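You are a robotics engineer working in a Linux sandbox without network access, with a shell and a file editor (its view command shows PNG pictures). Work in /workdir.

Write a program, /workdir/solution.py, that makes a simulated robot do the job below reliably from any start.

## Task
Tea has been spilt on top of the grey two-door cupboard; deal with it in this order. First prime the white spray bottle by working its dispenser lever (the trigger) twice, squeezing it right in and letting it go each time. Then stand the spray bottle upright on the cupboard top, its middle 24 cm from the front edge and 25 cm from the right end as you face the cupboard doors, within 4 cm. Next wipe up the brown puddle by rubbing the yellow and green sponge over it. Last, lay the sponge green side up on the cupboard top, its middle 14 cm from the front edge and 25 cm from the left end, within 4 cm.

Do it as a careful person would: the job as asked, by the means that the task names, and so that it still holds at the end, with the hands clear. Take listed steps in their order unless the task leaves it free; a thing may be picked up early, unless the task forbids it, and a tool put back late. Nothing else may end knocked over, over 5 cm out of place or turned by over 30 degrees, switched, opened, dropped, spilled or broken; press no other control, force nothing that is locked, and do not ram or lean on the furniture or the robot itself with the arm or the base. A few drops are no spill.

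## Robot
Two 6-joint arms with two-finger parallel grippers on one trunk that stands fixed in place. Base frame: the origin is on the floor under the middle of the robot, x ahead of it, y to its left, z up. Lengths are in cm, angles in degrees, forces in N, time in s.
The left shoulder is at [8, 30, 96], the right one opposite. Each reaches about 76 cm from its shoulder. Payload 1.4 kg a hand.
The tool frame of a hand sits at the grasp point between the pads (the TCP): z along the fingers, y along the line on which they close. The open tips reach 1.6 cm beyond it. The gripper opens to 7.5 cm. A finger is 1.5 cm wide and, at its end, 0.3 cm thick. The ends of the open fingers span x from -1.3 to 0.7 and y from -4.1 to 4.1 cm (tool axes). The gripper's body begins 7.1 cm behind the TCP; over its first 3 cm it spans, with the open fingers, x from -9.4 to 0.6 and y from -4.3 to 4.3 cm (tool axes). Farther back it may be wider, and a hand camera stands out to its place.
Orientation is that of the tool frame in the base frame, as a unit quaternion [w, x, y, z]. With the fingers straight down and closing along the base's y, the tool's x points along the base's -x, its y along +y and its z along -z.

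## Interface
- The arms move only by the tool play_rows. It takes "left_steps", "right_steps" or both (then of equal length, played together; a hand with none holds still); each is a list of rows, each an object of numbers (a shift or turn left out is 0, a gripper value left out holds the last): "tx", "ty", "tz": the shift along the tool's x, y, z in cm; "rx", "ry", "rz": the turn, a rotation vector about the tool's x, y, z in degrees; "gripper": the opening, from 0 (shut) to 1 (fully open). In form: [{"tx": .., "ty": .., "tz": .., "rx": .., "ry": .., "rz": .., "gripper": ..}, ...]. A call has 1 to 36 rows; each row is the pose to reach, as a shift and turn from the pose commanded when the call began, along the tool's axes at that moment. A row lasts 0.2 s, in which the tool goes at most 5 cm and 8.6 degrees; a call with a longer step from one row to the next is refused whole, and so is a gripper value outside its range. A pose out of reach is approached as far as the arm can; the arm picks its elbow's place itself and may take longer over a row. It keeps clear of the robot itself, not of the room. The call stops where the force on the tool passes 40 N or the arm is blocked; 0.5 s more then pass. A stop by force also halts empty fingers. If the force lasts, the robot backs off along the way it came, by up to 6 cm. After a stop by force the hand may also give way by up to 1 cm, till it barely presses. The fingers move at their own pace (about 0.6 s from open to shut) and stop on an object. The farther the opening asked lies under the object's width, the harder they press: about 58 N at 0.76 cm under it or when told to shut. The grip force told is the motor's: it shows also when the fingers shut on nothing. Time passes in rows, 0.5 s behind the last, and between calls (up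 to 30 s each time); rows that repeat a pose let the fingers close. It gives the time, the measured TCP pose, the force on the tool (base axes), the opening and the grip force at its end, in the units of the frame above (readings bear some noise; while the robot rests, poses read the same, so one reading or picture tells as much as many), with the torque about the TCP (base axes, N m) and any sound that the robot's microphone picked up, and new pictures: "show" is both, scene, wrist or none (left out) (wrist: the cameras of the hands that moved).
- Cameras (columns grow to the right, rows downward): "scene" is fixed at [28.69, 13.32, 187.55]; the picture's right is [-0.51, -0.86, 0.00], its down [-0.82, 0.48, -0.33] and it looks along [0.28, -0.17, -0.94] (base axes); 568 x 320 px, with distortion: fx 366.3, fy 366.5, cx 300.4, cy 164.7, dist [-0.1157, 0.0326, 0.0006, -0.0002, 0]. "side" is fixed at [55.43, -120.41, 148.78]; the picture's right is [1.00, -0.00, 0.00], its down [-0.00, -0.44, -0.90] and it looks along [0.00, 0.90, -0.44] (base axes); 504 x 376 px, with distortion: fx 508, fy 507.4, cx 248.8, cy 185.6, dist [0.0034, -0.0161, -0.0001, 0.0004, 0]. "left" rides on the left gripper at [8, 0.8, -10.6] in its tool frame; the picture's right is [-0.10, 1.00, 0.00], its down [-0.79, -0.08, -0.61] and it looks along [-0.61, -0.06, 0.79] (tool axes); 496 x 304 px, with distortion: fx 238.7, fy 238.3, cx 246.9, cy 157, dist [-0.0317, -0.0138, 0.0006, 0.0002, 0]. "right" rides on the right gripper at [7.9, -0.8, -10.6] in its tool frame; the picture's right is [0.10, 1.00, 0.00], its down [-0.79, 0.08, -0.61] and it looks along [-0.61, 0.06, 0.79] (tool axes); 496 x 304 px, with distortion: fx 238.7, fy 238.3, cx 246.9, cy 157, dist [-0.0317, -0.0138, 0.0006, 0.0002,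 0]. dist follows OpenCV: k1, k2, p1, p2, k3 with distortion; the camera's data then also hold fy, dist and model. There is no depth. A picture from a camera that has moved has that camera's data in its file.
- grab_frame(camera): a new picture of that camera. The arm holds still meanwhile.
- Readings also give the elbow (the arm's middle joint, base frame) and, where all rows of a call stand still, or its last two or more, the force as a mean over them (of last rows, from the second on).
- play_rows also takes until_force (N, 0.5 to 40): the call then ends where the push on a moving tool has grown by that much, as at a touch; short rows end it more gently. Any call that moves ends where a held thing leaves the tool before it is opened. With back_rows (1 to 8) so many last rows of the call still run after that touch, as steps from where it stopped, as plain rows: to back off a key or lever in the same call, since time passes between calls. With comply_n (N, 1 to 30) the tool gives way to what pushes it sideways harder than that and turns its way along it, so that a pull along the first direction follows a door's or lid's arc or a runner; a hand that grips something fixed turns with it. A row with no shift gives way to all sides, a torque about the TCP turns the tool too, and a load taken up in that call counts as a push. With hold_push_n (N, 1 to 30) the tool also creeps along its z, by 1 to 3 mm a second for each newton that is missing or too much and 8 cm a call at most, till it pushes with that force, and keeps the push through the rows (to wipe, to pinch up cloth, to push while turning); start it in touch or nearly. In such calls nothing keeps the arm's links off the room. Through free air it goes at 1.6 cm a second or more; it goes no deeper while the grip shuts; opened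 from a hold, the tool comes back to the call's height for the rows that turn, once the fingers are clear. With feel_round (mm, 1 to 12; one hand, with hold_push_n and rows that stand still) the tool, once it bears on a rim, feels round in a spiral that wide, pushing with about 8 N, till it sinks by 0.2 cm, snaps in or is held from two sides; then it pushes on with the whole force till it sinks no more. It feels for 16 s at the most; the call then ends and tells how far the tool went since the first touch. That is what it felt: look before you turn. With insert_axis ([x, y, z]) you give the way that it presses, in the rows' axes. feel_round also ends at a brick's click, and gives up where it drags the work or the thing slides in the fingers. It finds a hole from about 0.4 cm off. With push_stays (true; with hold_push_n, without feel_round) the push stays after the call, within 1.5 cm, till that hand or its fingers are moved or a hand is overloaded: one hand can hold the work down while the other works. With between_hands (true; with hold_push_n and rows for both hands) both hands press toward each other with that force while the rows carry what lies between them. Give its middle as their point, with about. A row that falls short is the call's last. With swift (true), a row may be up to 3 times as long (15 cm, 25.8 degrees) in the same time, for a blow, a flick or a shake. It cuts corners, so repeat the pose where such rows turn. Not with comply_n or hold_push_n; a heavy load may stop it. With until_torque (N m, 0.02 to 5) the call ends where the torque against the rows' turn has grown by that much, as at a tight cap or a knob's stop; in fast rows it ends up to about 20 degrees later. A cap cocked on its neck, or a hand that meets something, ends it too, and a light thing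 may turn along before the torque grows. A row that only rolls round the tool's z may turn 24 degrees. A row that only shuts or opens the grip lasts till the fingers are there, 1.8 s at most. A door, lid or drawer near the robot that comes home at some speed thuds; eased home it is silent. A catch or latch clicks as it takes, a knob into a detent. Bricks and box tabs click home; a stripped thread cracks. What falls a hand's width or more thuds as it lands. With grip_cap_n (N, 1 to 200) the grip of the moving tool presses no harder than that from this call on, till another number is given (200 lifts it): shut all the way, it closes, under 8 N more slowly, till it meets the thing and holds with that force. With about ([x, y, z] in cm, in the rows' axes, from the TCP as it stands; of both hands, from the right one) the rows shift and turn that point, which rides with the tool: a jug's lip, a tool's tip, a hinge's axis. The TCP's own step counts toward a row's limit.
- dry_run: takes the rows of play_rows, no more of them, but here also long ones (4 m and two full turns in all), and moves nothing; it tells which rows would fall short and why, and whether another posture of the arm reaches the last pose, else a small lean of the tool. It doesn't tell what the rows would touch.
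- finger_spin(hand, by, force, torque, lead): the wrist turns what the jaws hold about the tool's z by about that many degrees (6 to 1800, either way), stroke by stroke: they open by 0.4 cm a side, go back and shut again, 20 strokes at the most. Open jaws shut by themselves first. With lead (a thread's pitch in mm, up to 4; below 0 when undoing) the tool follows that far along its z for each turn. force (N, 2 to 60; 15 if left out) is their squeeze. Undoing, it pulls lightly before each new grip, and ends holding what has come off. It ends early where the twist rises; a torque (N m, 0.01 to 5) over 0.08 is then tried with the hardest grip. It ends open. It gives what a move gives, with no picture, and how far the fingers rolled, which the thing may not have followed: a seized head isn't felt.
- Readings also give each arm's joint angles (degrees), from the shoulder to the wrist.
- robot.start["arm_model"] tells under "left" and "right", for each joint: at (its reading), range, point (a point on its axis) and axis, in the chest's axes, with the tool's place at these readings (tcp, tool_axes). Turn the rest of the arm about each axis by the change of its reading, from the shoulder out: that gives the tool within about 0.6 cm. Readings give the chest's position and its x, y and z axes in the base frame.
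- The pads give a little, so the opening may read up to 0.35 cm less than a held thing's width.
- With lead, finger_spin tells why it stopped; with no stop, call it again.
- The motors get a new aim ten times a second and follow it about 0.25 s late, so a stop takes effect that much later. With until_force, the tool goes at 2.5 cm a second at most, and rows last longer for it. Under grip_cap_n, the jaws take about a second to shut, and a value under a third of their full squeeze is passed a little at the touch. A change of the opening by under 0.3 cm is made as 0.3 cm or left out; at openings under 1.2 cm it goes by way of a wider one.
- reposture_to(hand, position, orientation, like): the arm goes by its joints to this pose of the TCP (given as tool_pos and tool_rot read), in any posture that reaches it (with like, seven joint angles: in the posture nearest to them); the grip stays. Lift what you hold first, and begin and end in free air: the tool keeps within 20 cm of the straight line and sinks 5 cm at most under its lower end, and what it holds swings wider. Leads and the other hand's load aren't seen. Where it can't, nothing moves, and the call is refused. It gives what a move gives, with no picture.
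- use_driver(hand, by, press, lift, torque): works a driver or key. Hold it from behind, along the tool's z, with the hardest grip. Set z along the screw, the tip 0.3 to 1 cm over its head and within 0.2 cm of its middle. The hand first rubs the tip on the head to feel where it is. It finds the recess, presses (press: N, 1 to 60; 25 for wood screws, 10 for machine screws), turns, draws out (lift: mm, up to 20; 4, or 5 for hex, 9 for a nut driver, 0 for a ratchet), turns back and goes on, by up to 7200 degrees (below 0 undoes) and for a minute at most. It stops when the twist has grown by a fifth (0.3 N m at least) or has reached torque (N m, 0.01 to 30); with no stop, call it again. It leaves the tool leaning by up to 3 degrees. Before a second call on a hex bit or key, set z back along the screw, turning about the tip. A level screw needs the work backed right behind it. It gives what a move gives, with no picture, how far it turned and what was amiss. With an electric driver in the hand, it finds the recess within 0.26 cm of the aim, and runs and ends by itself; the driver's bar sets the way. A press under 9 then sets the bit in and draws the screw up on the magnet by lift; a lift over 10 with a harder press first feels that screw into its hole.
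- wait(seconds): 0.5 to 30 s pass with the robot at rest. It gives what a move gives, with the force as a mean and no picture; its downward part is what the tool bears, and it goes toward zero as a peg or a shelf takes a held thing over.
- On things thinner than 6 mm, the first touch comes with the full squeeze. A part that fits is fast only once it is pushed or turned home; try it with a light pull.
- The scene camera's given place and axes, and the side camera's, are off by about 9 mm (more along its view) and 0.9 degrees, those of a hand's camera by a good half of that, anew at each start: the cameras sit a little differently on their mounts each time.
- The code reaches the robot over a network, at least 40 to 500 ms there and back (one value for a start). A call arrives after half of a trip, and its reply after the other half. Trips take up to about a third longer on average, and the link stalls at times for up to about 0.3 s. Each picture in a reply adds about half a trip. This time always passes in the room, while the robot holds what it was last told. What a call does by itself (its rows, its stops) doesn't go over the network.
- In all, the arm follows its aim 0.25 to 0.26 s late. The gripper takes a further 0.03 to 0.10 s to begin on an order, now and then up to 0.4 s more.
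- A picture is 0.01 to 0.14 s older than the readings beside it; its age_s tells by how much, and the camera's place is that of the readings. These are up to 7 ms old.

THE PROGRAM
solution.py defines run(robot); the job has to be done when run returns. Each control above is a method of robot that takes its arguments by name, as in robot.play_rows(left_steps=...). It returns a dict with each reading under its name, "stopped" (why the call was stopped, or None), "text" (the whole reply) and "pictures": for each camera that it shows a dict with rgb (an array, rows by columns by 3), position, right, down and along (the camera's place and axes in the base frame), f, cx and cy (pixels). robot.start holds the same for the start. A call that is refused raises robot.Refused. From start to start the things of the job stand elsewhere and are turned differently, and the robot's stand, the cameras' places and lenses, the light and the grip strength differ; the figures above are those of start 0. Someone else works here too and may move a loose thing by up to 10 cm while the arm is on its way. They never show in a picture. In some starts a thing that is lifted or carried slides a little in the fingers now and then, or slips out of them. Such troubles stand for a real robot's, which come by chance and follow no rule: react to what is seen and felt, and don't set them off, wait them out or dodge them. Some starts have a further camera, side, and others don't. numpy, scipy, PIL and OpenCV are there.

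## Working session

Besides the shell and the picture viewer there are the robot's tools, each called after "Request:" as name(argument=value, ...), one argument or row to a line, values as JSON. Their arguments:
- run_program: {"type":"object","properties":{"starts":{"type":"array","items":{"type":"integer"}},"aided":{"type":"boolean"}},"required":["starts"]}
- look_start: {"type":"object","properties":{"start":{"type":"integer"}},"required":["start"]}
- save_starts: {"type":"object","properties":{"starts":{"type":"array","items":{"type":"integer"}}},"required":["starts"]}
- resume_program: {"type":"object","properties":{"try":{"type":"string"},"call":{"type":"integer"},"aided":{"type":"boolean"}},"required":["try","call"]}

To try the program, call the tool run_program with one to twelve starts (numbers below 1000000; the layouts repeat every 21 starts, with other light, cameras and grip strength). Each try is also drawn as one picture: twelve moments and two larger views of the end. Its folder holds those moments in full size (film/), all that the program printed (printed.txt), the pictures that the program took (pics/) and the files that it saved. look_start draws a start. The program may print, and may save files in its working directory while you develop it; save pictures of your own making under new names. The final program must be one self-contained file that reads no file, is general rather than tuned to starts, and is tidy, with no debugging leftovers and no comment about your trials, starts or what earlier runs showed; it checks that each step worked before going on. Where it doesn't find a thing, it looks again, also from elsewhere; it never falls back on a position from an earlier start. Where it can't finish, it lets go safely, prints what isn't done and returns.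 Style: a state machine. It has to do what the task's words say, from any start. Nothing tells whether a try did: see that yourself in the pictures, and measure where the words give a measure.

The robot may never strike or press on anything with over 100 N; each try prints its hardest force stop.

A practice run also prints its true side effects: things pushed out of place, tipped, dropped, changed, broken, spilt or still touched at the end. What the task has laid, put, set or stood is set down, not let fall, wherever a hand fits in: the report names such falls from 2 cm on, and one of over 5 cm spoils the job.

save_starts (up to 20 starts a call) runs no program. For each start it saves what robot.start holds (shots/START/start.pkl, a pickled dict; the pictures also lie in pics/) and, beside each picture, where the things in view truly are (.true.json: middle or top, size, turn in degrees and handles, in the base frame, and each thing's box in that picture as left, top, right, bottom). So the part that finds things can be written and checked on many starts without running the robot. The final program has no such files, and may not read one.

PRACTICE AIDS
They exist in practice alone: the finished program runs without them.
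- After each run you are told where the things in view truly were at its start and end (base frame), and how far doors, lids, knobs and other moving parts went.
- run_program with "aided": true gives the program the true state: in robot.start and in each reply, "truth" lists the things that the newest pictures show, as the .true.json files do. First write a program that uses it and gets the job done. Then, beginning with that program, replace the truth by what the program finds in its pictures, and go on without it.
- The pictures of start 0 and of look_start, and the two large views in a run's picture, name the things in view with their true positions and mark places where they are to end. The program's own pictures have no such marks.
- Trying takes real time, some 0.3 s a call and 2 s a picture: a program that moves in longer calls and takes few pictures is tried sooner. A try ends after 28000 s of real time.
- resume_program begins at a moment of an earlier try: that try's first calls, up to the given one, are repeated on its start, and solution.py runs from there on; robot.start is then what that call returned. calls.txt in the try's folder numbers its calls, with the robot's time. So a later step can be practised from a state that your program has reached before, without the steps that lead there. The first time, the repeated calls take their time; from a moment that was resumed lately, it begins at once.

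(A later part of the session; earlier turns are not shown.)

Request:
run_program(
  starts=[0,1,2,4,7,8,11,12,13,14,17,18],
  aided=true,
)

```text
start 0: the program ran to its end; ended at 34 s after 27 calls; force stops 0; side effects: sponge was laid on the spill, not wiped over it; picture: runs/003_start0/film.png
truly, at the start (base frame, cm): spray bottle trigger middle [62.1, 21.5, 102.5], turned to -0.0 degrees (shut 0.0, open 20.0); spray bottle middle [60.2, 18.3, 93.5], turned -121.0 degrees; supply cupboard top top [69.8, 0.0, 80.0], turned -90.0 degrees; sponge middle [60.3, -21.6, 81.6]; mug middle [78.0, -33.0, 84.7], turned 180.0 degrees; filled water bottle middle [82.8, 35.0, 91.0], turned -180.0 degrees
truly, at the end (base frame, cm): spray bottle trigger middle [62.1, 21.5, 102.5], turned to -0.0 degrees (shut 0.0, open 20.0); spray bottle middle [60.2, 18.3, 93.5], turned -121.0 degrees; supply cupboard top top [69.8, 0.0, 80.0], turned -90.0 degrees; sponge middle [60.3, -21.6, 81.6]; mug middle [78.0, -33.0, 84.7], turned 180.0 degrees; bottle cap middle [82.8, 35.0, 101.6], turned 180.0 degrees; filled water bottle middle [82.8, 35.0, 91.0], turned -180.0 degrees; right supply cupboard door middle [48.7, -19.9, 44.1], turned to 0.0 degrees (shut 0.0, open 108.0)
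truly, parts that move: spray bottle trigger turns from 0 (shut) to 20 (open) degrees: -0 at the start, -0 to -0 on the way, -0 at the end; right supply cupboard door turns from 0 (shut) to 108 (open) degrees: 0 at the start, 0 to 0 on the way, 0 at the end
eft t 3.2 p [ 41.08  35.93 107.92] err [ 0.08 -0.07 -0.08] rerr [0.   0.4  0.32] F [2.7, -0.3, 2.5] w 7.49 0.1 q [-17.5, -33.7, 0.0, 150.0, -25.9, 72.8, -0.1] None
 right t 6.9 p [ 40.96 -35.96 107.95] err [-0.04  0.04 -0.05] rerr [ 0.08  0.49 -0.08] F [2.9, -1.3, 3.1] w 7.49 0.0 q [-17.9, -34.0, 0.0, 150.0, -25.5, 72.1, -0.1] None
 left t 9.3 p [45.71 27.29 99.98] err [ 0.08  0.23 -0.02] rerr [0.03 0.41 0.59] F [-5.4, -0.3, 2.3] w 7.49 0.1 q [-12.6, -2.7, 0.0, 151.4, -58.3, 47.0, -0.1] None
 left t 10.5 p [48.   25.54 99.96] err [-0.2   0.03 -0.04] rerr [-0.09  0.28 -0.  ] F [-4.3, 0.9, 0.5] w 7.49 0.0 q [-8.4, 2.0, 0.0, 147.1, -58.7, 50.7, 0.0] None
 left t 12.2 p [ 53.81  21.95 100.35] err [-0.39  0.04  0.35] rerr [-0.03 -0.41  0.08] F [-6.8, 0.7, 1.3] w 7.49 0.0 q [-0.9, 12.4, 0.0, 134.4, -57.2, 58.2, 0.1] None
 left t 14.0 p [45.68 26.64 99.86] err [ 0.05 -0.42 -0.14] rerr [-0.12  0.79  0.16] F [5.7, -0.3, -2.1] w 7.49 0.0 q [-11.4, -2.8, 0.0, 151.5, -57.9, 47.8, -0.1] None
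 left t 15.8 p [ 41.04  35.78 107.53] err [ 0.04 -0.22 -0.47] rerr [-0.08  0.49 -0.57] F [1.1, -0.8, -4.5] w 7.49 0.0 q [-17.7, -33.4, 0.0, 150.8, -26.9, 71.8, -0.1] None
 right t 19.7 p [ 51.41   3.49 100.45] err [-0.03 -0.24  0.45] rerr [ 0.61 -0.59 -0.51] F [-5.6, -4.1, 1.3] w 7.49 0.1 q [27.7, 26.6, 0.0, 114.0, -51.5, 59.3, 0.3] None
 right t 20.7 p [ 52.84   6.12 100.48] err [-0.15 -0.18  0.48] rerr [ 0.6  -0.4   0.15] F [-6.5, -5.5, 1.4] w 7.49 0.1 q [29.7, 31.2, 0.0, 106.4, -48.4, 60.6, 0.4] None
 right t 22.4 p [ 56.51  11.97 100.73] err [-0.08 -0.33  0.73] rerr [ 0.31 -0.38  0.22] F [-7.6, -5.6, 0.7] w 7.49 0.0 q [33.4, 42.7, 0.0, 85.5, -38.8, 64.2, 0.1] None
 right t 24.2 p [51.54  3.64 99.34] err [ 0.1  -0.09 -0.66] rerr [-0.56  0.99 -0.07] F [7.3, 4.3, -1.9] w 7.49 0.0 q [27.7, 27.7, 0.0, 113.0, -49.6, 58.8, 0.0] None
 right t 27.8 p [ 41.08 -35.98 107.95] err [ 0.08  0.02 -0.05] rerr [-0.32 -0.32 -0.  ] F [1.4, 0.5, 0.0] w 7.49 0.0 q [-18.0, -33.5, 0.0, 150.5, -27.3, 72.1, -0.2] None
 right t 30.5 p [ 57.13 -21.57 100.7 ] err [-0.17  0.03  0.4 ] rerr [ 0.04 -0.49 -0.02] F [-9.6, -2.1, -3.6] w 7.49 0.1 q [9.4, 33.9, 0.0, 58.7, 52.0, 90.3, 0.5] None
 right t 32.4 p [ 60.38 -21.63  92.07] err [ 0.08 -0.03  0.77] rerr [ 0.11 -0.59 -0.24] F [-1.4, 0.7, 1.8] w 7.49 0.1 q [8.8, 41.4, 0.0, 66.1, 36.9, 90.1, 0.2] None
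 right t 33.8 p [ 60.56 -21.57  87.55] err [0.26 0.03 0.75] rerr [ 0.12 -0.73 -0.23] F [-2.2, 0.7, 1.5] w 7.49 0.0 q [8.8, 43.4, 0.0, 73.1, 27.8, 90.1, 0.2] None

start 1: the program ran to its end; ended at 35 s after 27 calls; force stops 0; side effects: sponge was laid on the spill, not wiped over it; picture: runs/003_start1/film.png
truly, at the start (base frame, cm): spray bottle trigger middle [61.7, 13.6, 102.5], turned to -0.0 degrees (shut 0.0, open 20.0); spray bottle middle [64.9, 15.4, 93.5], turned 28.0 degrees; supply cupboard top top [74.8, 0.0, 80.0], turned -90.0 degrees; sponge middle [63.3, -24.2, 81.6]; mug middle [83.0, -33.0, 84.7], turned 180.0 degrees
truly, at the end (base frame, cm): spray bottle trigger middle [61.7, 13.6, 102.5], turned to -0.0 degrees (shut 0.0, open 20.0); spray bottle middle [64.9, 15.4, 93.5], turned 28.0 degrees; supply cupboard top top [74.8, 0.0, 80.0], turned -90.0 degrees; sponge middle [63.3, -24.2, 81.6]; mug middle [83.0, -33.0, 84.7], turned 180.0 degrees; right supply cupboard door middle [53.7, -19.9, 44.1], turned to 0.0 degrees (shut 0.0, open 108.0)
truly, parts that move: spray bottle trigger turns from 0 (shut) to 20 (open) degrees: -0 at the start, -0 to -0 on the way, -0 at the end; right supply cupboard door turns from 0 (shut) to 108 (open) degrees: 0 at the start, 0 to 0 on the way, 0 at the end
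ft t 3.5 p [ 41.04  35.91 108.04] err [ 0.04 -0.09  0.04] rerr [ 0.32  0.32 -0.  ] F [1.2, -2.1, 4.1] w 7.49 0.2 q [-17.7, -33.8, 0.0, 149.8, -25.7, 72.4, -0.4] None
 right t 7.0 p [ 41.09 -35.86 108.01] err [0.09 0.14 0.01] rerr [-0.24  0.4  -0.08] F [1.0, -1.0, 3.3] w 7.49 0.0 q [-17.4, -33.8, 0.0, 149.7, -25.5, 72.6, -0.4] None
 left t 10.2 p [ 56.86  30.56 100.22] err [-0.06  0.15  0.22] rerr [ 0.   -0.    0.24] F [-8.7, -2.7, 1.2] w 7.49 0.1 q [-19.5, 33.9, 0.0, 101.6, -45.3, 8.9, -0.3] None
 left t 11.0 p [ 58.05  27.73 100.28] err [-0.28 -0.03  0.28] rerr [-0.01 -0.18 -0.41] F [-8.7, -2.4, 1.0] w 7.49 0.0 q [-15.7, 34.8, 0.0, 100.1, -45.5, 11.9, 0.3] None
 left t 12.6 p [ 61.19  21.51 100.42] err [-0.42 -0.07  0.42] rerr [-0.15 -0.1  -0.41] F [-5.9, -0.4, 0.4] w 7.49 0.0 q [-7.5, 38.2, 0.0, 94.1, -42.8, 20.1, 0.5] None
 left t 14.3 p [57.21 30.18 99.51] err [ 0.29 -0.23 -0.49] rerr [-0.14  0.56  0.13] F [5.1, 1.7, -3.1] w 7.49 0.0 q [-18.9, 35.1, 0.0, 101.0, -45.1, 9.2, -0.4] None
 left t 16.8 p [ 41.25  36.18 108.43] err [0.25 0.18 0.43] rerr [ 0.16 -0.49 -0.32] F [1.3, 1.4, 0.1] w 7.49 0.1 q [-18.6, -33.0, 0.0, 149.5, -27.0, 71.2, 0.0] None
 right t 20.9 p [ 49.73   7.26 100.18] err [-0.16 -0.16  0.18] rerr [ 0.29 -0.18 -0.1 ] F [-5.0, -6.6, 0.0] w 7.49 0.0 q [45.4, 26.6, 0.0, 114.1, -51.0, 107.6, 0.1] None
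 right t 21.8 p [ 52.2    9.01 100.28] err [-0.34  0.18  0.28] rerr [ 0.31 -0.26 -0.08] F [-7.1, -3.8, 0.4] w 7.49 0.0 q [44.7, 31.8, 0.0, 105.5, -47.6, 106.8, 0.1] None
 right t 23.3 p [ 58.45  12.06 100.56] err [-0.27 -0.05  0.56] rerr [ 0.26 -0.35 -0.34] F [-9.0, -7.1, 0.4] w 7.49 0.1 q [42.3, 44.4, 0.0, 83.0, -37.8, 104.6, 0.0] None
 right t 25.0 p [50.3   7.43 99.32] err [ 0.41  0.01 -0.68] rerr [-0.65  0.59  0.33] F [4.8, 3.6, 0.0] w 7.49 0.1 q [44.9, 28.1, 0.0, 112.8, -50.0, 106.5, 0.0] None
 right t 28.9 p [ 41.03 -36.01 107.5 ] err [ 0.03 -0.01 -0.5 ] rerr [-0.24  0.65  0.24] F [-2.6, 2.9, -4.1] w 7.49 0.0 q [-18.1, -33.4, 0.0, 150.6, -26.5, 71.7, -0.5] None
 right t 31.6 p [ 60.15 -24.26 100.26] err [-0.15 -0.06 -0.04] rerr [0.04 0.42 0.13] F [-2.0, -0.5, -1.9] w 7.49 0.1 q [6.0, 44.0, 0.0, 42.3, 59.0, 90.0, 0.1] None
 right t 33.3 p [ 63.37 -24.03  92.32] err [0.07 0.17 1.02] rerr [ 0.12 -0.56  0.02] F [4.1, 0.2, 2.3] w 7.49 0.1 q [5.9, 49.5, 0.0, 51.3, 43.5, 90.0, 0.1] None
 right t 34.6 p [ 63.48 -24.12  87.81] err [0.18 0.08 1.01] rerr [ 0.12 -0.56  0.02] F [1.3, 0.8, 1.9] w 7.49 0.0 q [5.8, 50.3, 0.0, 60.2, 33.9, 90.0, 0.1] None

start 2: the program ran to its end; ended at 36 s after 27 calls; force stops 0; side effects: sponge was laid on the spill, not wiped over it; picture: runs/003_start2/film.png
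truly, at the start (base frame, cm): spray bottle trigger middle [57.0, 10.3, 102.5], turned to -0.0 degrees (shut 0.0, open 20.0); spray bottle middle [58.8, 7.1, 93.5], turned -61.0 degrees; supply cupboard top top [69.8, -10.0, 80.0], turned -90.0 degrees; sponge middle [53.3, -26.7, 81.6]; mug middle [78.0, -43.0, 84.7], turned 180.0 degrees; filled water bottle middle [82.8, 25.0, 91.0], turned -180.0 degrees
truly, at the end (base frame, cm): spray bottle trigger middle [57.0, 10.3, 102.5], turned to -0.0 degrees (shut 0.0, open 20.0); spray bottle middle [58.8, 7.1, 93.5], turned -61.0 degrees; supply cupboard top top [69.8, -10.0, 80.0], turned -90.0 degrees; sponge middle [53.3, -26.7, 81.6]; mug middle [78.0, -43.0, 84.7], turned 180.0 degrees; bottle cap middle [82.8, 25.0, 101.6], turned 180.0 degrees; right supply cupboard door middle [48.7, -29.9, 44.1], turned to 0.0 degrees (shut 0.0, open 108.0)
truly, parts that move: spray bottle trigger turns from 0 (shut) to 20 (open) degrees: -0 at the start, -0 to -0 on the way, -0 at the end; right supply cupboard door turns from 0 (shut) to 108 (open) degrees: 0 at the start, 0 to 0 on the way, 0 at the end
 left t 3.2 p [ 41.17  35.98 107.92] err [ 0.17 -0.02 -0.08] rerr [ 0.24  0.49 -0.08] F [2.7, -0.1, 3.0] w 7.5 0.0 q [-17.9, -33.3, 0.0, 149.7, -25.9, 72.1, -0.4] None
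 right t 6.9 p [ 41.11 -36.05 107.97] err [ 0.11 -0.05 -0.03] rerr [-0.57  0.24 -0.08] F [3.4, 1.3, 2.7] w 7.5 0.1 q [-17.9, -33.5, 0.0, 150.0, -26.3, 72.2, -0.6] None
 left t 10.8 p [ 44.13  -1.06 100.06] err [0.2  0.08 0.06] rerr [ 0.17  0.3  -1.26] F [-3.7, 7.4, 0.7] w 7.5 0.0 q [58.9, 33.3, 0.0, 102.2, -43.0, 176.7, 2.1] None
 left t 11.7 p [ 46.38   0.45 100.32] err [-0.18  0.14  0.32] rerr [-0.31 -0.08 -0.18] F [-3.9, 5.4, 0.4] w 7.5 0.0 q [55.5, 33.6, 0.0, 101.4, -43.6, 174.3, 1.6] None
 left t 13.3 p [ 52.32   3.98 100.54] err [-0.36  0.27  0.54] rerr [-0.02 -0.26  0.07] F [-3.4, 5.1, 1.0] w 7.5 0.0 q [47.0, 35.7, 0.0, 98.3, -45.1, 166.2, -0.9] None
 left t 15.2 p [44.12 -1.42 98.88] err [ 0.19 -0.28 -1.12] rerr [ 1.39  1.11 -1.34] F [3.5, -4.3, -3.0] w 7.5 0.0 q [59.1, 34.9, 0.0, 101.4, -40.6, 176.7, 3.8] None
 left t 18.5 p [ 40.81  36.09 107.55] err [-0.19  0.09 -0.45] rerr [0.4  0.24 0.08] F [-3.5, -2.6, -1.6] w 7.5 0.0 q [-18.4, -34.0, 0.0, 151.2, -27.0, 71.7, -0.5] None
 right t 21.9 p [43.76 -1.36 99.71] err [-0.17 -0.22 -0.29] rerr [-0.36  0.41 -0.26] F [-4.0, -4.4, 1.4] w 7.5 0.0 q [41.6, 8.3, 0.0, 140.4, -58.3, 102.8, 0.0] None
 right t 22.8 p [ 46.18   0.32 100.22] err [-0.38  0.01  0.22] rerr [ 0.38 -0.49 -0.08] F [-4.3, -2.2, 1.0] w 7.5 0.1 q [41.0, 13.5, 0.0, 133.6, -57.6, 102.1, 0.0] None
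 right t 24.4 p [ 52.36   3.7  100.26] err [-0.32 -0.01  0.26] rerr [ 0.4  -0.57 -0.26] F [-6.9, -3.9, -1.5] w 7.5 0.0 q [39.0, 25.7, 0.0, 115.8, -52.2, 100.2, -0.1] None
 right t 26.2 p [44.13 -1.1  99.47] err [ 0.2   0.04 -0.53] rerr [-0.38  0.49 -0.08] F [5.8, 3.4, -2.0] w 7.5 0.1 q [41.5, 9.5, 0.0, 139.5, -58.5, 102.6, 0.0] None
 right t 29.4 p [ 40.98 -36.   107.7 ] err [-0.02  0.   -0.3 ] rerr [-0.49  0.16  0.16] F [-3.1, 2.8, -3.4] w 7.5 0.1 q [-18.1, -33.7, 0.0, 150.8, -27.0, 71.8, -0.5] None
 right t 32.0 p [ 50.12 -26.88 100.6 ] err [-0.18 -0.18  0.3 ] rerr [-0.1  -0.31  0.18] F [-8.4, -1.9, -5.1] w 7.5 0.0 q [4.1, 14.8, 0.0, 86.2, 43.7, 90.1, -0.2] None
 right t 33.8 p [ 53.41 -26.68  91.84] err [0.11 0.02 0.54] rerr [-0.09 -0.53  0.18] F [-2.7, -0.6, 1.0] w 7.5 0.0 q [4.0, 23.9, 0.0, 94.0, 26.6, 90.1, -0.2] None
 right t 35.2 p [ 53.51 -26.69  87.43] err [0.21 0.01 0.63] rerr [-0.09 -0.53  0.18] F [0.0, -0.5, 2.3] w 7.5 0.1 q [4.0, 27.2, 0.0, 99.8, 17.5, 90.1, -0.2] None

start 4: the program ran to its end; ended at 35 s after 27 calls; force stops 0; side effects: sponge was laid on the spill, not wiped over it; picture: runs/003_start4/film.png
truly, at the start (base frame, cm): spray bottle trigger middle [64.9, 17.5, 102.5], turned to -0.0 degrees (shut 0.0, open 20.0); spray bottle middle [62.4, 14.9, 93.5], turned -134.0 degrees; supply cupboard top top [74.8, 0.0, 80.0], turned -90.0 degrees; sponge middle [62.1, -20.2, 81.6]; mug middle [83.0, -33.0, 84.7], turned 180.0 degrees
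truly, at the end (base frame, cm): spray bottle trigger middle [64.9, 17.5, 102.5], turned to -0.0 degrees (shut 0.0, open 20.0); spray bottle middle [62.4, 14.9, 93.5], turned -134.0 degrees; supply cupboard top top [74.8, 0.0, 80.0], turned -90.0 degrees; sponge middle [62.1, -20.2, 81.6]; mug middle [83.0, -33.0, 84.7], turned 180.0 degrees; right supply cupboard door middle [53.7, -19.9, 44.1], turned to 0.0 degrees (shut 0.0, open 108.0)
truly, parts that move: spray bottle trigger turns from 0 (shut) to 20 (open) degrees: -0 at the start, -0 to -0 on the way, -0 at the end; right supply cupboard door turns from 0 (shut) to 108 (open) degrees: 0 at the start, 0 to 0 on the way, 0 at the end
 left t 3.2 p [ 41.02  36.12 108.05] err [0.02 0.12 0.05] rerr [-0.    0.16  0.  ] F [2.9, -0.5, 2.8] w 7.5 0.1 q [-18.4, -33.7, 0.0, 150.0, -26.2, 71.7, 0.0] None
 right t 6.9 p [ 41.1  -36.04 108.25] err [ 0.1  -0.04  0.25] rerr [-0.24  0.32  0.08] F [0.6, 2.1, 3.4] w 7.5 0.0 q [-18.1, -33.7, 0.0, 149.3, -25.3, 71.8, -0.4] None
 left t 9.7 p [49.9  26.8  99.88] err [-0.27  0.09 -0.12] rerr [0.05 0.33 0.59] F [-4.5, -1.3, 0.5] w 7.5 0.0 q [-14.5, 11.5, 0.0, 136.0, -56.9, 32.1, -0.2] None
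 left t 10.7 p [ 52.08  24.57 100.14] err [-0.25 -0.06  0.14] rerr [ 0.13 -0.32 -0.1 ] F [-6.2, -0.5, 0.2] w 7.5 0.0 q [-10.2, 14.7, 0.0, 131.7, -56.6, 35.7, -0.1] None
 left t 12.3 p [ 57.08  19.78 100.22] err [-0.28  0.02  0.22] rerr [-0.02 -0.26 -0.1 ] F [-6.6, 0.0, 0.5] w 7.5 0.0 q [-2.0, 22.6, 0.0, 120.2, -53.2, 43.8, 0.1] None
 left t 14.2 p [50.05 26.67 99.53] err [-0.12 -0.04 -0.47] rerr [-0.04  0.54  0.23] F [5.8, 0.5, -1.1] w 7.5 0.0 q [-14.3, 12.4, 0.0, 135.6, -57.2, 31.9, -0.2] None
 left t 16.3 p [ 41.04  35.92 107.94] err [ 0.04 -0.08 -0.06] rerr [-0.08 -0.16 -0.24] F [1.7, -0.1, 0.7] w 7.5 0.0 q [-18.2, -33.6, 0.0, 150.5, -27.1, 71.5, 0.1] None
 right t 20.3 p [ 50.47   2.4  100.3 ] err [-0.12 -0.27  0.3 ] rerr [ 0.53 -0.21 -0.31] F [-5.2, -1.8, -0.2] w 7.5 0.1 q [31.9, 21.8, 0.0, 121.4, -53.8, 76.2, 0.3] None
 right t 21.4 p [ 52.64   4.68 100.43] err [-0.03 -0.15  0.43] rerr [ 0.49 -0.32  0.31] F [-6.5, -4.5, 0.1] w 7.5 0.0 q [32.8, 27.1, 0.0, 112.9, -50.6, 76.5, 0.3] None
 right t 23.1 p [ 57.4    9.71 100.5 ] err [-0.14 -0.15  0.5 ] rerr [ 0.53 -0.21  0.35] F [-6.5, -4.4, -0.3] w 7.5 0.0 q [34.7, 39.5, 0.0, 91.9, -42.1, 78.4, 0.4] None
 right t 24.9 p [50.75  2.84 99.22] err [ 0.16  0.17 -0.78] rerr [-0.2   0.88  0.13] F [5.3, 4.2, -1.0] w 7.5 0.1 q [32.1, 23.7, 0.0, 120.2, -53.1, 76.0, 0.3] None
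 right t 28.4 p [ 40.9  -35.72 107.07] err [-0.1   0.28 -0.93] rerr [-0.32  0.81 -0.16] F [0.9, 1.7, -1.2] w 7.5 0.1 q [-17.2, -33.8, 0.0, 151.6, -27.0, 72.8, -0.5] None
 right t 31.3 p [ 59.04 -20.51 100.66] err [-0.06 -0.31  0.36] rerr [ 0.14 -0.51  0.1 ] F [-11.5, -1.5, -5.2] w 7.5 0.0 q [10.1, 40.7, 0.0, 47.6, 56.2, 90.0, 0.2] None
 right t 33.2 p [ 62.05 -20.23  92.05] err [-0.05 -0.03  0.75] rerr [ 0.22 -0.65 -0.11] F [0.0, 1.7, 1.6] w 7.5 0.0 q [9.9, 46.7, 0.0, 56.9, 40.6, 90.0, 0.1] None
 right t 34.6 p [ 62.16 -20.14  87.62] err [0.06 0.06 0.82] rerr [ 0.23 -0.76 -0.11] F [1.8, 0.3, 2.0] w 7.5 0.0 q [9.9, 48.1, 0.0, 64.7, 31.4, 90.0, 0.2] None

start 7: the program ran to its end; ended at 42 s after 27 calls; force stops 0; side effects: sponge was laid on the spill, not wiped over it; picture: runs/003_start7/film.png
truly, at the start (base frame, cm): spray bottle trigger middle [57.9, 7.4, 102.5], turned to -0.0 degrees (shut 0.0, open 20.0); spray bottle middle [59.0, 10.9, 93.5], turned 72.0 degrees; supply cupboard top top [69.8, -5.0, 80.0], turned -90.0 degrees; sponge middle [61.1, -19.8, 81.6]; mug middle [78.0, -38.0, 84.7], turned 180.0 degrees; filled water bottle middle [82.8, 30.0, 91.0], turned -180.0 degrees
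truly, at the end (base frame, cm): spray bottle trigger middle [57.9, 7.4, 102.5], turned to -0.0 degrees (shut 0.0, open 20.0); spray bottle middle [59.0, 10.9, 93.5], turned 72.0 degrees; supply cupboard top top [69.8, -5.0, 80.0], turned -90.0 degrees; sponge middle [61.1, -19.8, 81.6]; mug middle [78.0, -38.0, 84.7], turned 180.0 degrees; bottle cap middle [82.8, 30.0, 101.6], turned 180.0 degrees
truly, parts that move: spray bottle trigger turns from 0 (shut) to 20 (open) degrees: -0 at the start, -0 to -0 on the way, -0 at the end
 left t 3.5 p [ 41.11  35.96 107.87] err [ 0.11 -0.04 -0.13] rerr [0.   0.49 0.  ] F [-0.7, 2.8, 1.6] w 7.5 0.0 q [-17.9, -33.4, 0.0, 149.9, -26.0, 72.1, -0.1] None
 right t 7.7 p [ 40.99 -36.03 108.02] err [-0.01 -0.03  0.02] rerr [-0.08  0.16 -0.08] F [3.6, -2.2, 3.0] w 7.5 0.0 q [-18.0, -33.9, 0.0, 150.0, -25.9, 72.0, -0.2] None
 left t 11.2 p [42.84 16.27 99.86] err [ 0.01  0.12 -0.14] rerr [0.04 0.24 0.1 ] F [-1.2, 0.0, -0.9] w 7.5 0.0 q [22.3, -10.3, 0.0, 158.3, -57.7, 94.4, 0.1] None
 left t 12.5 p [45.32 15.36 99.46] err [-0.37  0.13 -0.54] rerr [0.32 1.02 0.1 ] F [-4.2, 0.1, 0.8] w 7.5 0.0 q [22.1, -3.4, 0.0, 152.9, -58.5, 94.2, 0.1] None
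 left t 14.5 p [52.08 13.05 99.91] err [-0.26 -0.01 -0.09] rerr [-0.    0.    0.27] F [-5.5, 0.7, 0.8] w 7.5 0.0 q [21.4, 11.0, 0.0, 137.1, -58.0, 93.5, 0.1] None
 left t 16.8 p [ 43.12  16.04 100.4 ] err [ 0.29 -0.11  0.4 ] rerr [-0.43 -0.67 -0.06] F [5.6, -1.9, -1.9] w 7.5 0.1 q [22.4, -10.0, 0.0, 157.7, -58.5, 94.3, 0.1] None
 left t 19.3 p [ 40.86  35.84 107.67] err [-0.14 -0.16 -0.33] rerr [ 0.24  0.   -0.08] F [-0.9, -2.2, -3.9] w 7.5 0.1 q [-17.8, -34.1, 0.0, 151.1, -26.9, 72.1, -0.2] None
 right t 24.4 p [ 42.79  15.97 100.36] err [-0.04 -0.18  0.36] rerr [ 0.49  0.   -0.06] F [-4.5, -10.9, 0.1] w 7.5 0.1 q [67.7, 54.2, 0.0, 64.4, -27.2, 175.7, 1.9] None
 right t 25.6 p [ 45.36  15.11 100.82] err [-0.33 -0.12  0.82] rerr [ 0.24 -0.04 -0.31] F [-4.0, -7.1, 0.1] w 7.5 0.0 q [64.9, 55.1, 0.0, 62.3, -27.6, 173.2, 0.2] None
 right t 27.6 p [ 52.01  12.92 100.72] err [-0.33 -0.14  0.72] rerr [-0.   -0.   -0.39] F [-7.0, -12.5, -0.7] w 7.5 0.0 q [57.9, 59.1, 0.0, 54.9, -24.2, 166.3, -0.2] None
 right t 29.9 p [42.94 16.34 99.34] err [ 0.11  0.19 -0.66] rerr [-0.58  0.5   0.1 ] F [4.4, 7.9, -0.8] w 7.5 0.0 q [67.7, 56.0, 0.0, 62.5, -24.5, 175.5, 3.2] None
 right t 34.3 p [ 40.95 -35.96 107.37] err [-0.05  0.04 -0.63] rerr [-0.08  0.49 -0.41] F [-0.8, 2.8, -2.7] w 7.5 0.2 q [-17.7, -33.7, 0.0, 151.2, -27.0, 72.7, -0.2] None
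 right t 37.6 p [ 57.99 -20.02 100.45] err [-0.11 -0.22  0.15] rerr [ 0.2  -0.29  0.03] F [-12.5, -3.0, -6.1] w 7.5 0.0 q [10.9, 37.4, 0.0, 53.4, 53.8, 90.1, 0.3] None
 right t 39.8 p [ 61.27 -19.66  92.21] err [0.17 0.14 0.91] rerr [ 0.16 -0.65 -0.11] F [0.8, 1.0, 2.0] w 7.5 0.1 q [10.6, 44.6, 0.0, 60.3, 39.4, 90.0, 0.2] None
 right t 41.6 p [ 61.28 -19.64  87.75] err [0.18 0.16 0.95] rerr [ 0.17 -0.76 -0.11] F [-0.7, -0.1, 1.8] w 7.5 0.1 q [10.6, 45.8, 0.0, 68.4, 29.9, 90.1, 0.3] None

start 8: the program ran to its end; ended at 37 s after 27 calls; force stops 0; side effects: sponge was laid on the spill, not wiped over it; picture: runs/003_start8/film.png
truly, at the start (base frame, cm): spray bottle trigger middle [50.9, 18.1, 102.5], turned to -0.0 degrees (shut 0.0, open 20.0); spray bottle middle [54.4, 16.9, 93.5], turned -20.0 degrees; supply cupboard top top [69.8, 0.0, 80.0], turned -90.0 degrees; sponge middle [60.2, -22.3, 81.6]; mug middle [78.0, -33.0, 84.7], turned 180.0 degrees; filled water bottle middle [82.8, 35.0, 91.0], turned -180.0 degrees
truly, at the end (base frame, cm): spray bottle trigger middle [50.9, 18.1, 102.5], turned to -0.0 degrees (shut 0.0, open 20.0); spray bottle middle [54.4, 16.9, 93.5], turned -20.0 degrees; supply cupboard top top [69.8, 0.0, 80.0], turned -90.0 degrees; sponge middle [60.2, -22.3, 81.6]; mug middle [78.0, -33.0, 84.7], turned 180.0 degrees; bottle cap middle [82.8, 35.0, 101.6], turned 180.0 degrees
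truly, parts that move: spray bottle trigger turns from 0 (shut) to 20 (open) degrees: -0 at the start, -0 to -0 on the way, -0 at the end
 left t 3.5 p [ 41.21  36.   108.13] err [0.21 0.   0.13] rerr [0.08 0.32 0.24] F [3.7, 0.9, 3.2] w 7.5 0.0 q [-17.7, -33.3, 0.0, 149.4, -25.8, 72.5, -0.2] None
 right t 7.4 p [ 41.03 -35.98 108.06] err [0.03 0.02 0.06] rerr [-0.32  0.32 -0.16] F [2.4, -1.4, 2.6] w 7.5 0.1 q [-17.7, -33.9, 0.0, 149.7, -25.5, 72.5, -0.4] None
 left t 10.3 p [ 38.59  22.99 100.49] err [0.16 0.28 0.49] rerr [-0.36 -0.18 -0.03] F [0.0, 1.9, 2.0] w 7.5 0.0 q [4.4, -30.6, 0.0, 167.9, -47.6, 74.4, 0.3] None
 left t 11.4 p [40.84 21.95 99.52] err [-0.4   0.26 -0.48] rerr [-0.22  1.11  0.05] F [-5.9, 2.9, 0.3] w 7.5 0.1 q [7.1, -20.2, 0.0, 164.6, -53.5, 77.1, 0.4] None
 left t 13.3 p [47.43 19.52 99.77] err [-0.39  0.23 -0.23] rerr [-0.24  0.95  0.05] F [-4.5, 1.9, 1.6] w 7.5 0.1 q [10.5, -2.0, 0.0, 150.7, -57.9, 80.4, 0.4] None
 left t 15.4 p [ 38.64  22.6  100.83] err [ 0.21 -0.11  0.83] rerr [-0.48 -1.31  0.21] F [4.8, -1.0, -0.1] w 7.5 0.0 q [5.9, -30.0, 0.0, 168.2, -49.6, 76.1, 0.3] None
 left t 17.4 p [ 40.94  36.01 107.69] err [-0.06  0.01 -0.31] rerr [ 0.08  0.   -0.08] F [-2.4, -2.0, -2.7] w 7.5 0.0 q [-18.2, -33.7, 0.0, 150.9, -27.0, 71.8, -0.2] None
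 right t 21.4 p [ 48.74   0.57 100.18] err [ 0.15 -0.36  0.18] rerr [ 0.32 -0.17 -0.51] F [-6.8, -3.2, 0.5] w 7.5 0.2 q [22.1, 23.9, 0.0, 118.5, -53.0, 42.6, 0.5] None
 right t 22.5 p [ 49.62   3.53 100.29] err [ 0.01 -0.21  0.29] rerr [ 0.41 -0.31  0.08] F [-4.6, -2.7, -2.6] w 7.5 0.1 q [25.2, 27.6, 0.0, 112.6, -50.8, 45.0, 0.4] None
 right t 24.4 p [ 51.92  10.01 100.25] err [-0.09 -0.31  0.25] rerr [ 0.43 -0.19  0.19] F [-5.6, -4.4, 0.3] w 7.5 0.1 q [31.1, 36.9, 0.0, 97.1, -44.6, 51.0, 0.4] None
 right t 26.5 p [49.09  0.82 99.46] err [ 0.5  -0.11 -0.54] rerr [-0.23  1.03 -0.22] F [7.9, 3.8, -1.6] w 7.5 0.0 q [22.1, 25.3, 0.0, 117.1, -51.5, 42.4, 0.2] None
 right t 29.9 p [ 40.99 -35.68 107.46] err [-0.01  0.32 -0.54] rerr [0.   0.65 0.32] F [1.3, 0.4, -4.2] w 7.5 0.1 q [-17.4, -33.7, 0.0, 150.9, -26.5, 72.4, -0.2] None
 right t 32.8 p [ 57.13 -22.24 100.43] err [-0.07  0.06  0.13] rerr [ 0.18 -0.59  0.25] F [-10.0, -1.8, -5.0] w 7.5 0.1 q [8.6, 33.2, 0.0, 60.3, 50.8, 90.1, 0.2] None
 right t 34.8 p [ 60.06 -22.07  92.22] err [-0.14  0.23  0.92] rerr [ 0.1  -0.59  0.11] F [-2.3, -0.8, 2.4] w 7.5 0.1 q [8.4, 40.3, 0.0, 67.7, 36.4, 90.1, 0.2] None
 right t 36.5 p [ 60.16 -22.17  87.61] err [-0.04  0.13  0.81] rerr [ 0.14 -0.59 -0.  ] F [5.0, 0.8, 0.7] w 7.5 0.0 q [8.2, 42.3, 0.0, 74.8, 27.3, 90.1, 0.2] None

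start 11: the program ran to its end; ended at 32 s after 27 calls; force stops 0; side effects: sponge was laid on the spill, not wiped over it; picture: runs/003_start11/film.png
truly, at the start (base frame, cm): spray bottle trigger middle [65.5, 10.1, 102.5], turned to -0.0 degrees (shut 0.0, open 20.0); spray bottle middle [63.4, 13.1, 93.5], turned 124.0 degrees; supply cupboard top top [69.8, 0.0, 80.0], turned -90.0 degrees; sponge middle [58.4, -26.0, 81.6]; mug middle [78.0, -33.0, 84.7], turned 180.0 degrees; filled water bottle middle [82.8, 35.0, 91.0], turned -180.0 degrees
truly, at the end (base frame, cm): spray bottle trigger middle [65.5, 10.1, 102.5], turned to -0.0 degrees (shut 0.0, open 20.0); spray bottle middle [63.4, 13.1, 93.5], turned 124.0 degrees; supply cupboard top top [69.8, 0.0, 80.0], turned -90.0 degrees; sponge middle [58.4, -26.0, 81.6]; mug middle [78.0, -33.0, 84.7], turned 180.0 degrees; bottle cap middle [82.8, 35.0, 101.6], turned 180.0 degrees; filled water bottle middle [82.8, 35.0, 91.0], turned -180.0 degrees; right supply cupboard door middle [48.7, -19.9, 44.1], turned to 0.0 degrees (shut 0.0, open 108.0)
truly, parts that move: spray bottle trigger turns from 0 (shut) to 20 (open) degrees: -0 at the start, -0 to -0 on the way, -0 at the end; right supply cupboard door turns from 0 (shut) to 108 (open) degrees: 0 at the start, 0 to 0 on the way, 0 at the end
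 left t 3.2 p [ 41.16  35.98 108.12] err [ 0.16 -0.02  0.12] rerr [0.08 0.65 0.24] F [0.7, -1.0, 0.0] w 7.5 0.1 q [-17.7, -33.5, 0.0, 149.2, -25.1, 72.4, -0.3] None
 right t 6.5 p [ 41.1  -35.95 107.94] err [ 0.1   0.05 -0.06] rerr [ 0.16  0.49 -0.16] F [1.4, 0.3, -0.4] w 7.5 0.0 q [-17.7, -33.6, 0.0, 149.8, -25.7, 72.5, 0.0] None
 left t 9.7 p [49.15  3.86 99.94] err [-0.16  0.27 -0.06] rerr [ 0.5   0.32 -0.54] F [-4.0, 7.8, 1.0] w 7.5 0.0 q [50.3, 34.9, 0.0, 100.6, -45.0, 173.9, -0.2] None
 left t 10.4 p [ 51.49   5.41 100.35] err [-0.3   0.14  0.35] rerr [-0.27 -0.51 -0.21] F [-3.6, 1.4, -0.7] w 7.5 0.0 q [46.9, 35.6, 0.0, 99.4, -47.0, 170.7, -1.5] None
 left t 11.8 p [ 57.36   9.33 100.45] err [-0.24  0.14  0.45] rerr [-0.08 -0.28  0.03] F [-4.9, 2.7, 1.1] w 7.5 0.0 q [38.6, 38.5, 0.0, 93.5, -42.7, 162.7, -0.4] None
 left t 13.3 p [49.39  3.44 99.34] err [ 0.08 -0.15 -0.66] rerr [ 0.14  0.38 -0.38] F [4.1, -4.7, -1.0] w 7.5 0.0 q [50.4, 36.1, 0.0, 99.3, -43.1, 174.1, 1.9] None
 left t 16.3 p [ 41.01  35.9  107.38] err [ 0.01 -0.1  -0.62] rerr [ 0.08  0.97 -0.08] F [2.5, -0.3, -0.3] w 7.5 0.1 q [-17.7, -33.5, 0.0, 150.5, -26.0, 72.2, -0.4] None
 right t 19.8 p [49.19  3.16 99.91] err [-0.12 -0.43 -0.09] rerr [ 0.11  0.2  -0.46] F [-4.3, -4.0, 1.7] w 7.5 0.1 q [39.2, 20.6, 0.0, 123.6, -54.1, 95.5, 0.2] None
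 right t 20.5 p [ 51.66   5.03 100.42] err [-0.13 -0.24  0.42] rerr [ 0.55 -0.42 -0.21] F [-6.0, -4.2, 1.1] w 7.5 0.0 q [39.0, 25.6, 0.0, 115.3, -51.6, 95.1, 0.2] None
 right t 21.8 p [ 57.3    9.17 100.51] err [-0.3  -0.02  0.51] rerr [ 0.55 -0.42 -0.05] F [-7.0, -5.8, 0.2] w 7.5 0.1 q [38.5, 38.3, 0.0, 94.1, -43.1, 94.5, 0.2] None
 right t 23.3 p [49.51  3.63 99.41] err [ 0.2   0.04 -0.59] rerr [-0.31  0.75 -0.03] F [5.3, 2.9, -1.5] w 7.5 0.0 q [39.3, 21.9, 0.0, 122.3, -53.4, 95.2, 0.2] None
 right t 26.7 p [ 40.99 -36.06 107.57] err [-0.01 -0.06 -0.43] rerr [-0.    0.32  0.  ] F [0.1, 1.8, -3.5] w 7.5 0.1 q [-18.4, -33.4, 0.0, 150.8, -26.9, 71.6, 0.0] None
 right t 29.0 p [ 55.29 -26.15 100.55] err [-0.11 -0.15  0.25] rerr [ 0.28 -0.66  0.16] F [-5.7, -0.7, -2.7] w 7.5 0.0 q [4.4, 26.9, 0.0, 69.9, 47.5, 89.8, 0.0] None
 right t 30.5 p [ 58.45 -26.02  92.01] err [ 0.05 -0.02  0.71] rerr [ 0.21 -0.67  0.02] F [2.3, 0.1, 2.5] w 7.5 0.2 q [4.3, 35.1, 0.0, 76.6, 32.6, 89.8, -0.1] None
 right t 31.6 p [ 58.56 -25.93  87.57] err [0.16 0.07 0.77] rerr [ 0.17 -0.67  0.13] F [4.9, 0.1, 1.8] w 7.5 0.1 q [4.4, 37.6, 0.0, 82.9, 23.8, 89.8, 0.0] None

start 12: the program ran to its end; ended at 38 s after 27 calls; force stops 0; side effects: sponge was laid on the spill, not wiped over it; picture: runs/003_start12/film.png
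truly, at the start (base frame, cm): spray bottle trigger middle [63.5, 11.1, 102.5], turned to -0.0 degrees (shut 0.0, open 20.0); spray bottle middle [60.5, 8.9, 93.5], turned -145.0 degrees; supply cupboard top top [69.8, -5.0, 80.0], turned -90.0 degrees; sponge middle [59.3, -24.0, 81.6]; mug middle [78.0, -38.0, 84.7], turned 180.0 degrees; filled water bottle middle [82.8, 30.0, 91.0], turned -180.0 degrees
truly, at the end (base frame, cm): spray bottle trigger middle [63.5, 11.1, 102.5], turned to -0.0 degrees (shut 0.0, open 20.0); spray bottle middle [60.5, 8.9, 93.5], turned -145.0 degrees; supply cupboard top top [69.8, -5.0, 80.0], turned -90.0 degrees; sponge middle [59.3, -24.0, 81.6]; mug middle [78.0, -38.0, 84.7], turned 180.0 degrees; bottle cap middle [82.8, 30.0, 101.6], turned 180.0 degrees; right supply cupboard door middle [48.7, -24.9, 44.1], turned to 0.0 degrees (shut 0.0, open 108.0)
truly, parts that move: spray bottle trigger turns from 0 (shut) to 20 (open) degrees: -0 at the start, -0 to -0 on the way, -0 at the end; right supply cupboard door turns from 0 (shut) to 108 (open) degrees: 0 at the start, 0 to 0 on the way, 0 at the end
 left t 3.3 p [ 41.22  35.97 108.04] err [ 0.22 -0.03  0.04] rerr [0.32 0.32 0.32] F [2.7, 1.0, 2.0] w 7.49 0.1 q [-17.5, -33.4, 0.0, 149.7, -26.1, 72.8, -0.4] None
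 right t 7.2 p [ 41.25 -36.05 108.04] err [ 0.25 -0.05  0.04] rerr [-0.16  0.32 -0.32] F [2.8, 1.0, 1.6] w 7.49 0.0 q [-17.7, -33.2, 0.0, 149.6, -26.2, 72.6, -0.2] None
 left t 10.5 p [50.68 23.01 99.93] err [-0.07  0.18 -0.07] rerr [0.08 0.69 0.71] F [-4.7, 0.4, 1.1] w 7.49 0.0 q [-10.5, 16.2, 0.0, 129.2, -54.3, 25.2, -0.4] None
 left t 11.7 p [52.38 20.55 99.97] err [-0.09  0.18 -0.03] rerr [ 0.    0.   -0.09] F [-5.2, -0.8, 1.9] w 7.49 0.0 q [-6.4, 19.1, 0.0, 125.6, -54.6, 28.5, -0.2] None
 left t 13.6 p [ 56.3  14.7 100.3] err [-0.18  0.07  0.3 ] rerr [-0.01 -0.36 -0.09] F [-6.2, 1.2, 0.9] w 7.49 0.0 q [2.3, 25.5, 0.0, 115.7, -51.6, 37.2, 0.1] None
 left t 15.7 p [51.02 22.59 99.57] err [ 0.27 -0.24 -0.43] rerr [0.12 0.58 0.09] F [5.0, 0.2, -1.1] w 7.49 0.1 q [-9.9, 17.6, 0.0, 128.5, -55.1, 25.2, -0.4] None
 left t 18.1 p [ 41.08  35.71 107.97] err [ 0.08 -0.29 -0.03] rerr [-0.16  0.32 -0.65] F [1.2, -0.7, -3.6] w 7.49 0.0 q [-17.8, -33.6, 0.0, 150.0, -26.1, 71.5, 0.1] None
 right t 21.9 p [46.32 -0.98 99.6 ] err [-0.25 -0.13 -0.4 ] rerr [-0.15  0.46 -0.44] F [-4.7, -4.7, 1.4] w 7.49 0.0 q [36.3, 12.3, 0.0, 135.7, -57.5, 91.8, 0.2] None
 right t 23.0 p [48.95  0.79 99.91] err [-0.08 -0.08 -0.09] rerr [ 0.43 -0.29 -0.26] F [-4.7, -3.0, 1.0] w 7.49 0.0 q [36.1, 18.0, 0.0, 128.1, -56.5, 91.4, 0.2] None
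 right t 24.9 p [ 54.51   4.88 100.32] err [-0.26 -0.    0.32] rerr [ 0.46 -0.37 -0.28] F [-5.5, -3.8, 0.8] w 7.49 0.0 q [36.1, 29.6, 0.0, 109.2, -49.3, 91.4, 0.2] None
 right t 27.0 p [46.92 -0.66 99.51] err [ 0.35  0.19 -0.49] rerr [-0.19  0.62 -0.28] F [3.0, 2.9, -1.3] w 7.49 0.0 q [36.1, 13.5, 0.0, 134.1, -57.1, 91.3, 0.2] None
 right t 30.4 p [ 41.18 -36.17 107.58] err [ 0.18 -0.17 -0.42] rerr [-0.16  0.16 -0.32] F [-0.2, 2.2, -3.8] w 7.49 0.1 q [-18.2, -32.9, 0.0, 150.6, -27.5, 72.0, -0.2] None
 right t 33.3 p [ 56.27 -24.25 100.5 ] err [-0.03 -0.25  0.2 ] rerr [-0.09 -0.46  0.03] F [-10.0, -1.3, -4.7] w 7.49 0.0 q [6.5, 30.4, 0.0, 64.5, 49.8, 90.1, 0.0] None
 right t 35.5 p [ 59.5  -24.01  92.02] err [ 0.2  -0.01  0.72] rerr [-0.04 -0.71 -0.07] F [0.3, -0.2, 1.7] w 7.49 0.1 q [6.4, 38.1, 0.0, 71.7, 34.4, 90.1, 0.0] None
 right t 37.4 p [ 59.44 -23.98  87.43] err [0.14 0.02 0.63] rerr [-0.04 -0.71 -0.07] F [-0.9, 0.3, 1.2] w 7.49 0.1 q [6.5, 40.1, 0.0, 78.9, 25.3, 90.1, 0.0] None

start 13: the program ran to its end; ended at 42 s after 27 calls; force stops 0; side effects: sponge was laid on the spill, not wiped over it; picture: runs/003_start13/film.png
truly, at the start (base frame, cm): spray bottle trigger middle [58.0, 3.6, 102.5], turned to -0.0 degrees (shut 0.0, open 20.0); spray bottle middle [54.4, 2.9, 93.5], turned -169.0 degrees; supply cupboard top top [69.8, -10.0, 80.0], turned -90.0 degrees; sponge middle [58.1, -37.9, 81.6]; mug middle [78.0, -43.0, 84.7], turned 180.0 degrees; filled water bottle middle [82.8, 25.0, 91.0], turned -180.0 degrees
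truly, at the end (base frame, cm): spray bottle trigger middle [58.0, 3.6, 102.5], turned to -0.0 degrees (shut 0.0, open 20.0); spray bottle middle [54.4, 2.9, 93.5], turned -169.0 degrees; supply cupboard top top [69.8, -10.0, 80.0], turned -90.0 degrees; sponge middle [58.1, -37.9, 81.6]; mug middle [78.0, -43.0, 84.7], turned 180.0 degrees; bottle cap middle [82.8, 25.0, 101.6], turned 180.0 degrees; right supply cupboard door middle [48.7, -29.9, 44.1], turned to 0.0 degrees (shut 0.0, open 108.0)
truly, parts that move: spray bottle trigger turns from 0 (shut) to 20 (open) degrees: -0 at the start, -0 to -0 on the way, -0 at the end; right supply cupboard door turns from 0 (shut) to 108 (open) degrees: 0 at the start, 0 to 0 on the way, 0 at the end
 left t 3.5 p [ 41.21  35.93 108.02] err [ 0.21 -0.07  0.02] rerr [0.16 0.32 0.  ] F [1.6, 0.4, 3.3] w 7.5 0.0 q [-17.7, -33.2, 0.0, 149.6, -25.9, 72.3, -0.3] None
 right t 7.6 p [ 41.08 -35.95 107.91] err [ 0.08  0.05 -0.09] rerr [-0.24  0.57 -0.08] F [1.6, 1.5, -1.8] w 7.5 0.1 q [-17.7, -33.6, 0.0, 149.8, -25.5, 72.4, -0.4] None
 left t 12.1 p [ 50.97  19.72 100.08] err [-0.19  0.13  0.08] rerr [ 0.06 -0.05  0.53] F [-5.9, -0.9, 1.5] w 7.5 0.1 q [-8.2, 27.5, 0.0, 112.0, -47.9, 3.3, -1.7] None
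 left t 13.2 p [ 51.45  16.67 100.37] err [-0.28  0.03  0.37] rerr [-0.06  0.05  0.07] F [-4.1, 0.6, 0.6] w 7.5 0.0 q [-4.0, 28.2, 0.0, 111.1, -50.5, 7.0, 1.2] None
 left t 15.3 p [ 52.84   9.94 100.33] err [-0.22  0.17  0.33] rerr [-0.23 -0.02  0.14] F [-6.3, 0.7, 0.9] w 7.5 0.0 q [4.9, 30.7, 0.0, 107.0, -48.5, 15.9, 0.7] None
 left t 17.6 p [51.39 19.51 99.58] err [ 0.23 -0.08 -0.42] rerr [0.09 0.24 0.25] F [6.1, 0.8, -1.9] w 7.5 0.0 q [-7.9, 28.9, 0.0, 110.7, -47.2, 3.3, -2.3] None
 left t 20.9 p [ 41.13  36.12 108.15] err [0.13 0.12 0.15] rerr [-0.24 -0.24  0.24] F [3.4, 1.5, 0.3] w 7.5 0.1 q [-18.2, -33.5, 0.0, 150.0, -26.8, 72.0, 0.3] None
 right t 25.1 p [37.64 -0.7  99.84] err [-0.07 -0.36 -0.16] rerr [-0.35  0.21  0.04] F [-1.7, -3.9, 2.1] w 7.5 0.0 q [59.6, 6.7, 0.0, 142.1, -58.4, 138.6, 0.0] None
 right t 26.2 p [ 40.43   0.16 100.26] err [-0.23 -0.07  0.26] rerr [ 0.52 -0.36  0.2 ] F [-5.4, -3.7, 0.2] w 7.5 0.0 q [56.1, 10.6, 0.0, 137.1, -58.3, 134.9, 0.0] None
 right t 28.3 p [ 47.32   1.45 100.36] err [-0.21 -0.11  0.36] rerr [ 0.46 -0.53  0.12] F [-5.1, -4.2, 0.5] w 7.5 0.2 q [48.5, 20.0, 0.0, 124.1, -54.9, 127.3, -0.1] None
 right t 30.6 p [37.92 -0.23 99.7 ] err [ 0.21  0.11 -0.3 ] rerr [-0.43  0.28  0.11] F [3.7, 2.8, -0.3] w 7.5 0.1 q [59.6, 7.9, 0.0, 140.9, -58.2, 138.5, 0.0] None
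 right t 34.1 p [ 40.9  -35.87 107.82] err [-0.1   0.13 -0.18] rerr [-0.32 -0.16  0.16] F [-1.7, 2.2, -2.6] w 7.5 0.2 q [-17.9, -34.0, 0.0, 150.9, -27.1, 72.0, -0.3] None
 right t 37.2 p [ 55.01 -38.05 100.53] err [-0.09 -0.15  0.23] rerr [-0.11 -0.59  0.07] F [-3.0, 1.1, -1.1] w 7.5 0.1 q [-9.4, 27.5, 0.0, 68.9, 47.9, 89.5, -0.7] None
 right t 39.5 p [ 58.07 -38.06  92.07] err [-0.03 -0.16  0.77] rerr [-0.16 -0.73  0.17] F [-1.0, -1.6, 2.3] w 7.5 0.1 q [-8.8, 35.3, 0.0, 76.2, 32.9, 89.8, -0.3] None
 right t 41.4 p [ 58.2  -37.99  87.66] err [ 0.1  -0.09  0.86] rerr [-0.15 -0.59  0.18] F [-2.0, -0.2, 2.6] w 7.5 0.0 q [-8.7, 37.8, 0.0, 82.3, 24.2, 89.9, -0.3] None

start 14: the program ran to its end; ended at 31 s after 27 calls; force stops 0; side effects: sponge was laid on the spill, not wiped over it; picture: runs/003_start14/film.png
truly, at the start (base frame, cm): spray bottle trigger middle [58.9, 17.6, 102.5], turned to -0.0 degrees (shut 0.0, open 20.0); spray bottle middle [55.2, 17.1, 93.5], turned -173.0 degrees; supply cupboard top top [69.8, 0.0, 80.0], turned -90.0 degrees; sponge middle [57.1, -14.8, 81.6]; mug middle [78.0, -33.0, 84.7], turned 180.0 degrees; filled water bottle middle [82.8, 35.0, 91.0], turned -180.0 degrees
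truly, at the end (base frame, cm): spray bottle trigger middle [58.9, 17.6, 102.5], turned to -0.0 degrees (shut 0.0, open 20.0); spray bottle middle [55.2, 17.1, 93.5], turned -173.0 degrees; supply cupboard top top [69.8, 0.0, 80.0], turned -90.0 degrees; sponge middle [57.1, -14.8, 81.6]; mug middle [78.0, -33.0, 84.7], turned 180.0 degrees; bottle cap middle [82.8, 35.0, 101.6], turned 180.0 degrees; right supply cupboard door middle [48.7, -19.9, 44.1], turned to 0.0 degrees (shut 0.0, open 108.0)
truly, parts that move: spray bottle trigger turns from 0 (shut) to 20 (open) degrees: -0 at the start, -0 to -0 on the way, -0 at the end; right supply cupboard door turns from 0 (shut) to 108 (open) degrees: 0 at the start, 0 to 0 on the way, 0 at the end
 left t 3.2 p [ 41.15  35.86 107.98] err [ 0.15 -0.14 -0.02] rerr [0.24 0.32 0.08] F [3.8, 0.9, 2.4] w 7.5 0.1 q [-17.3, -33.6, 0.0, 150.0, -26.1, 72.8, -0.3] None
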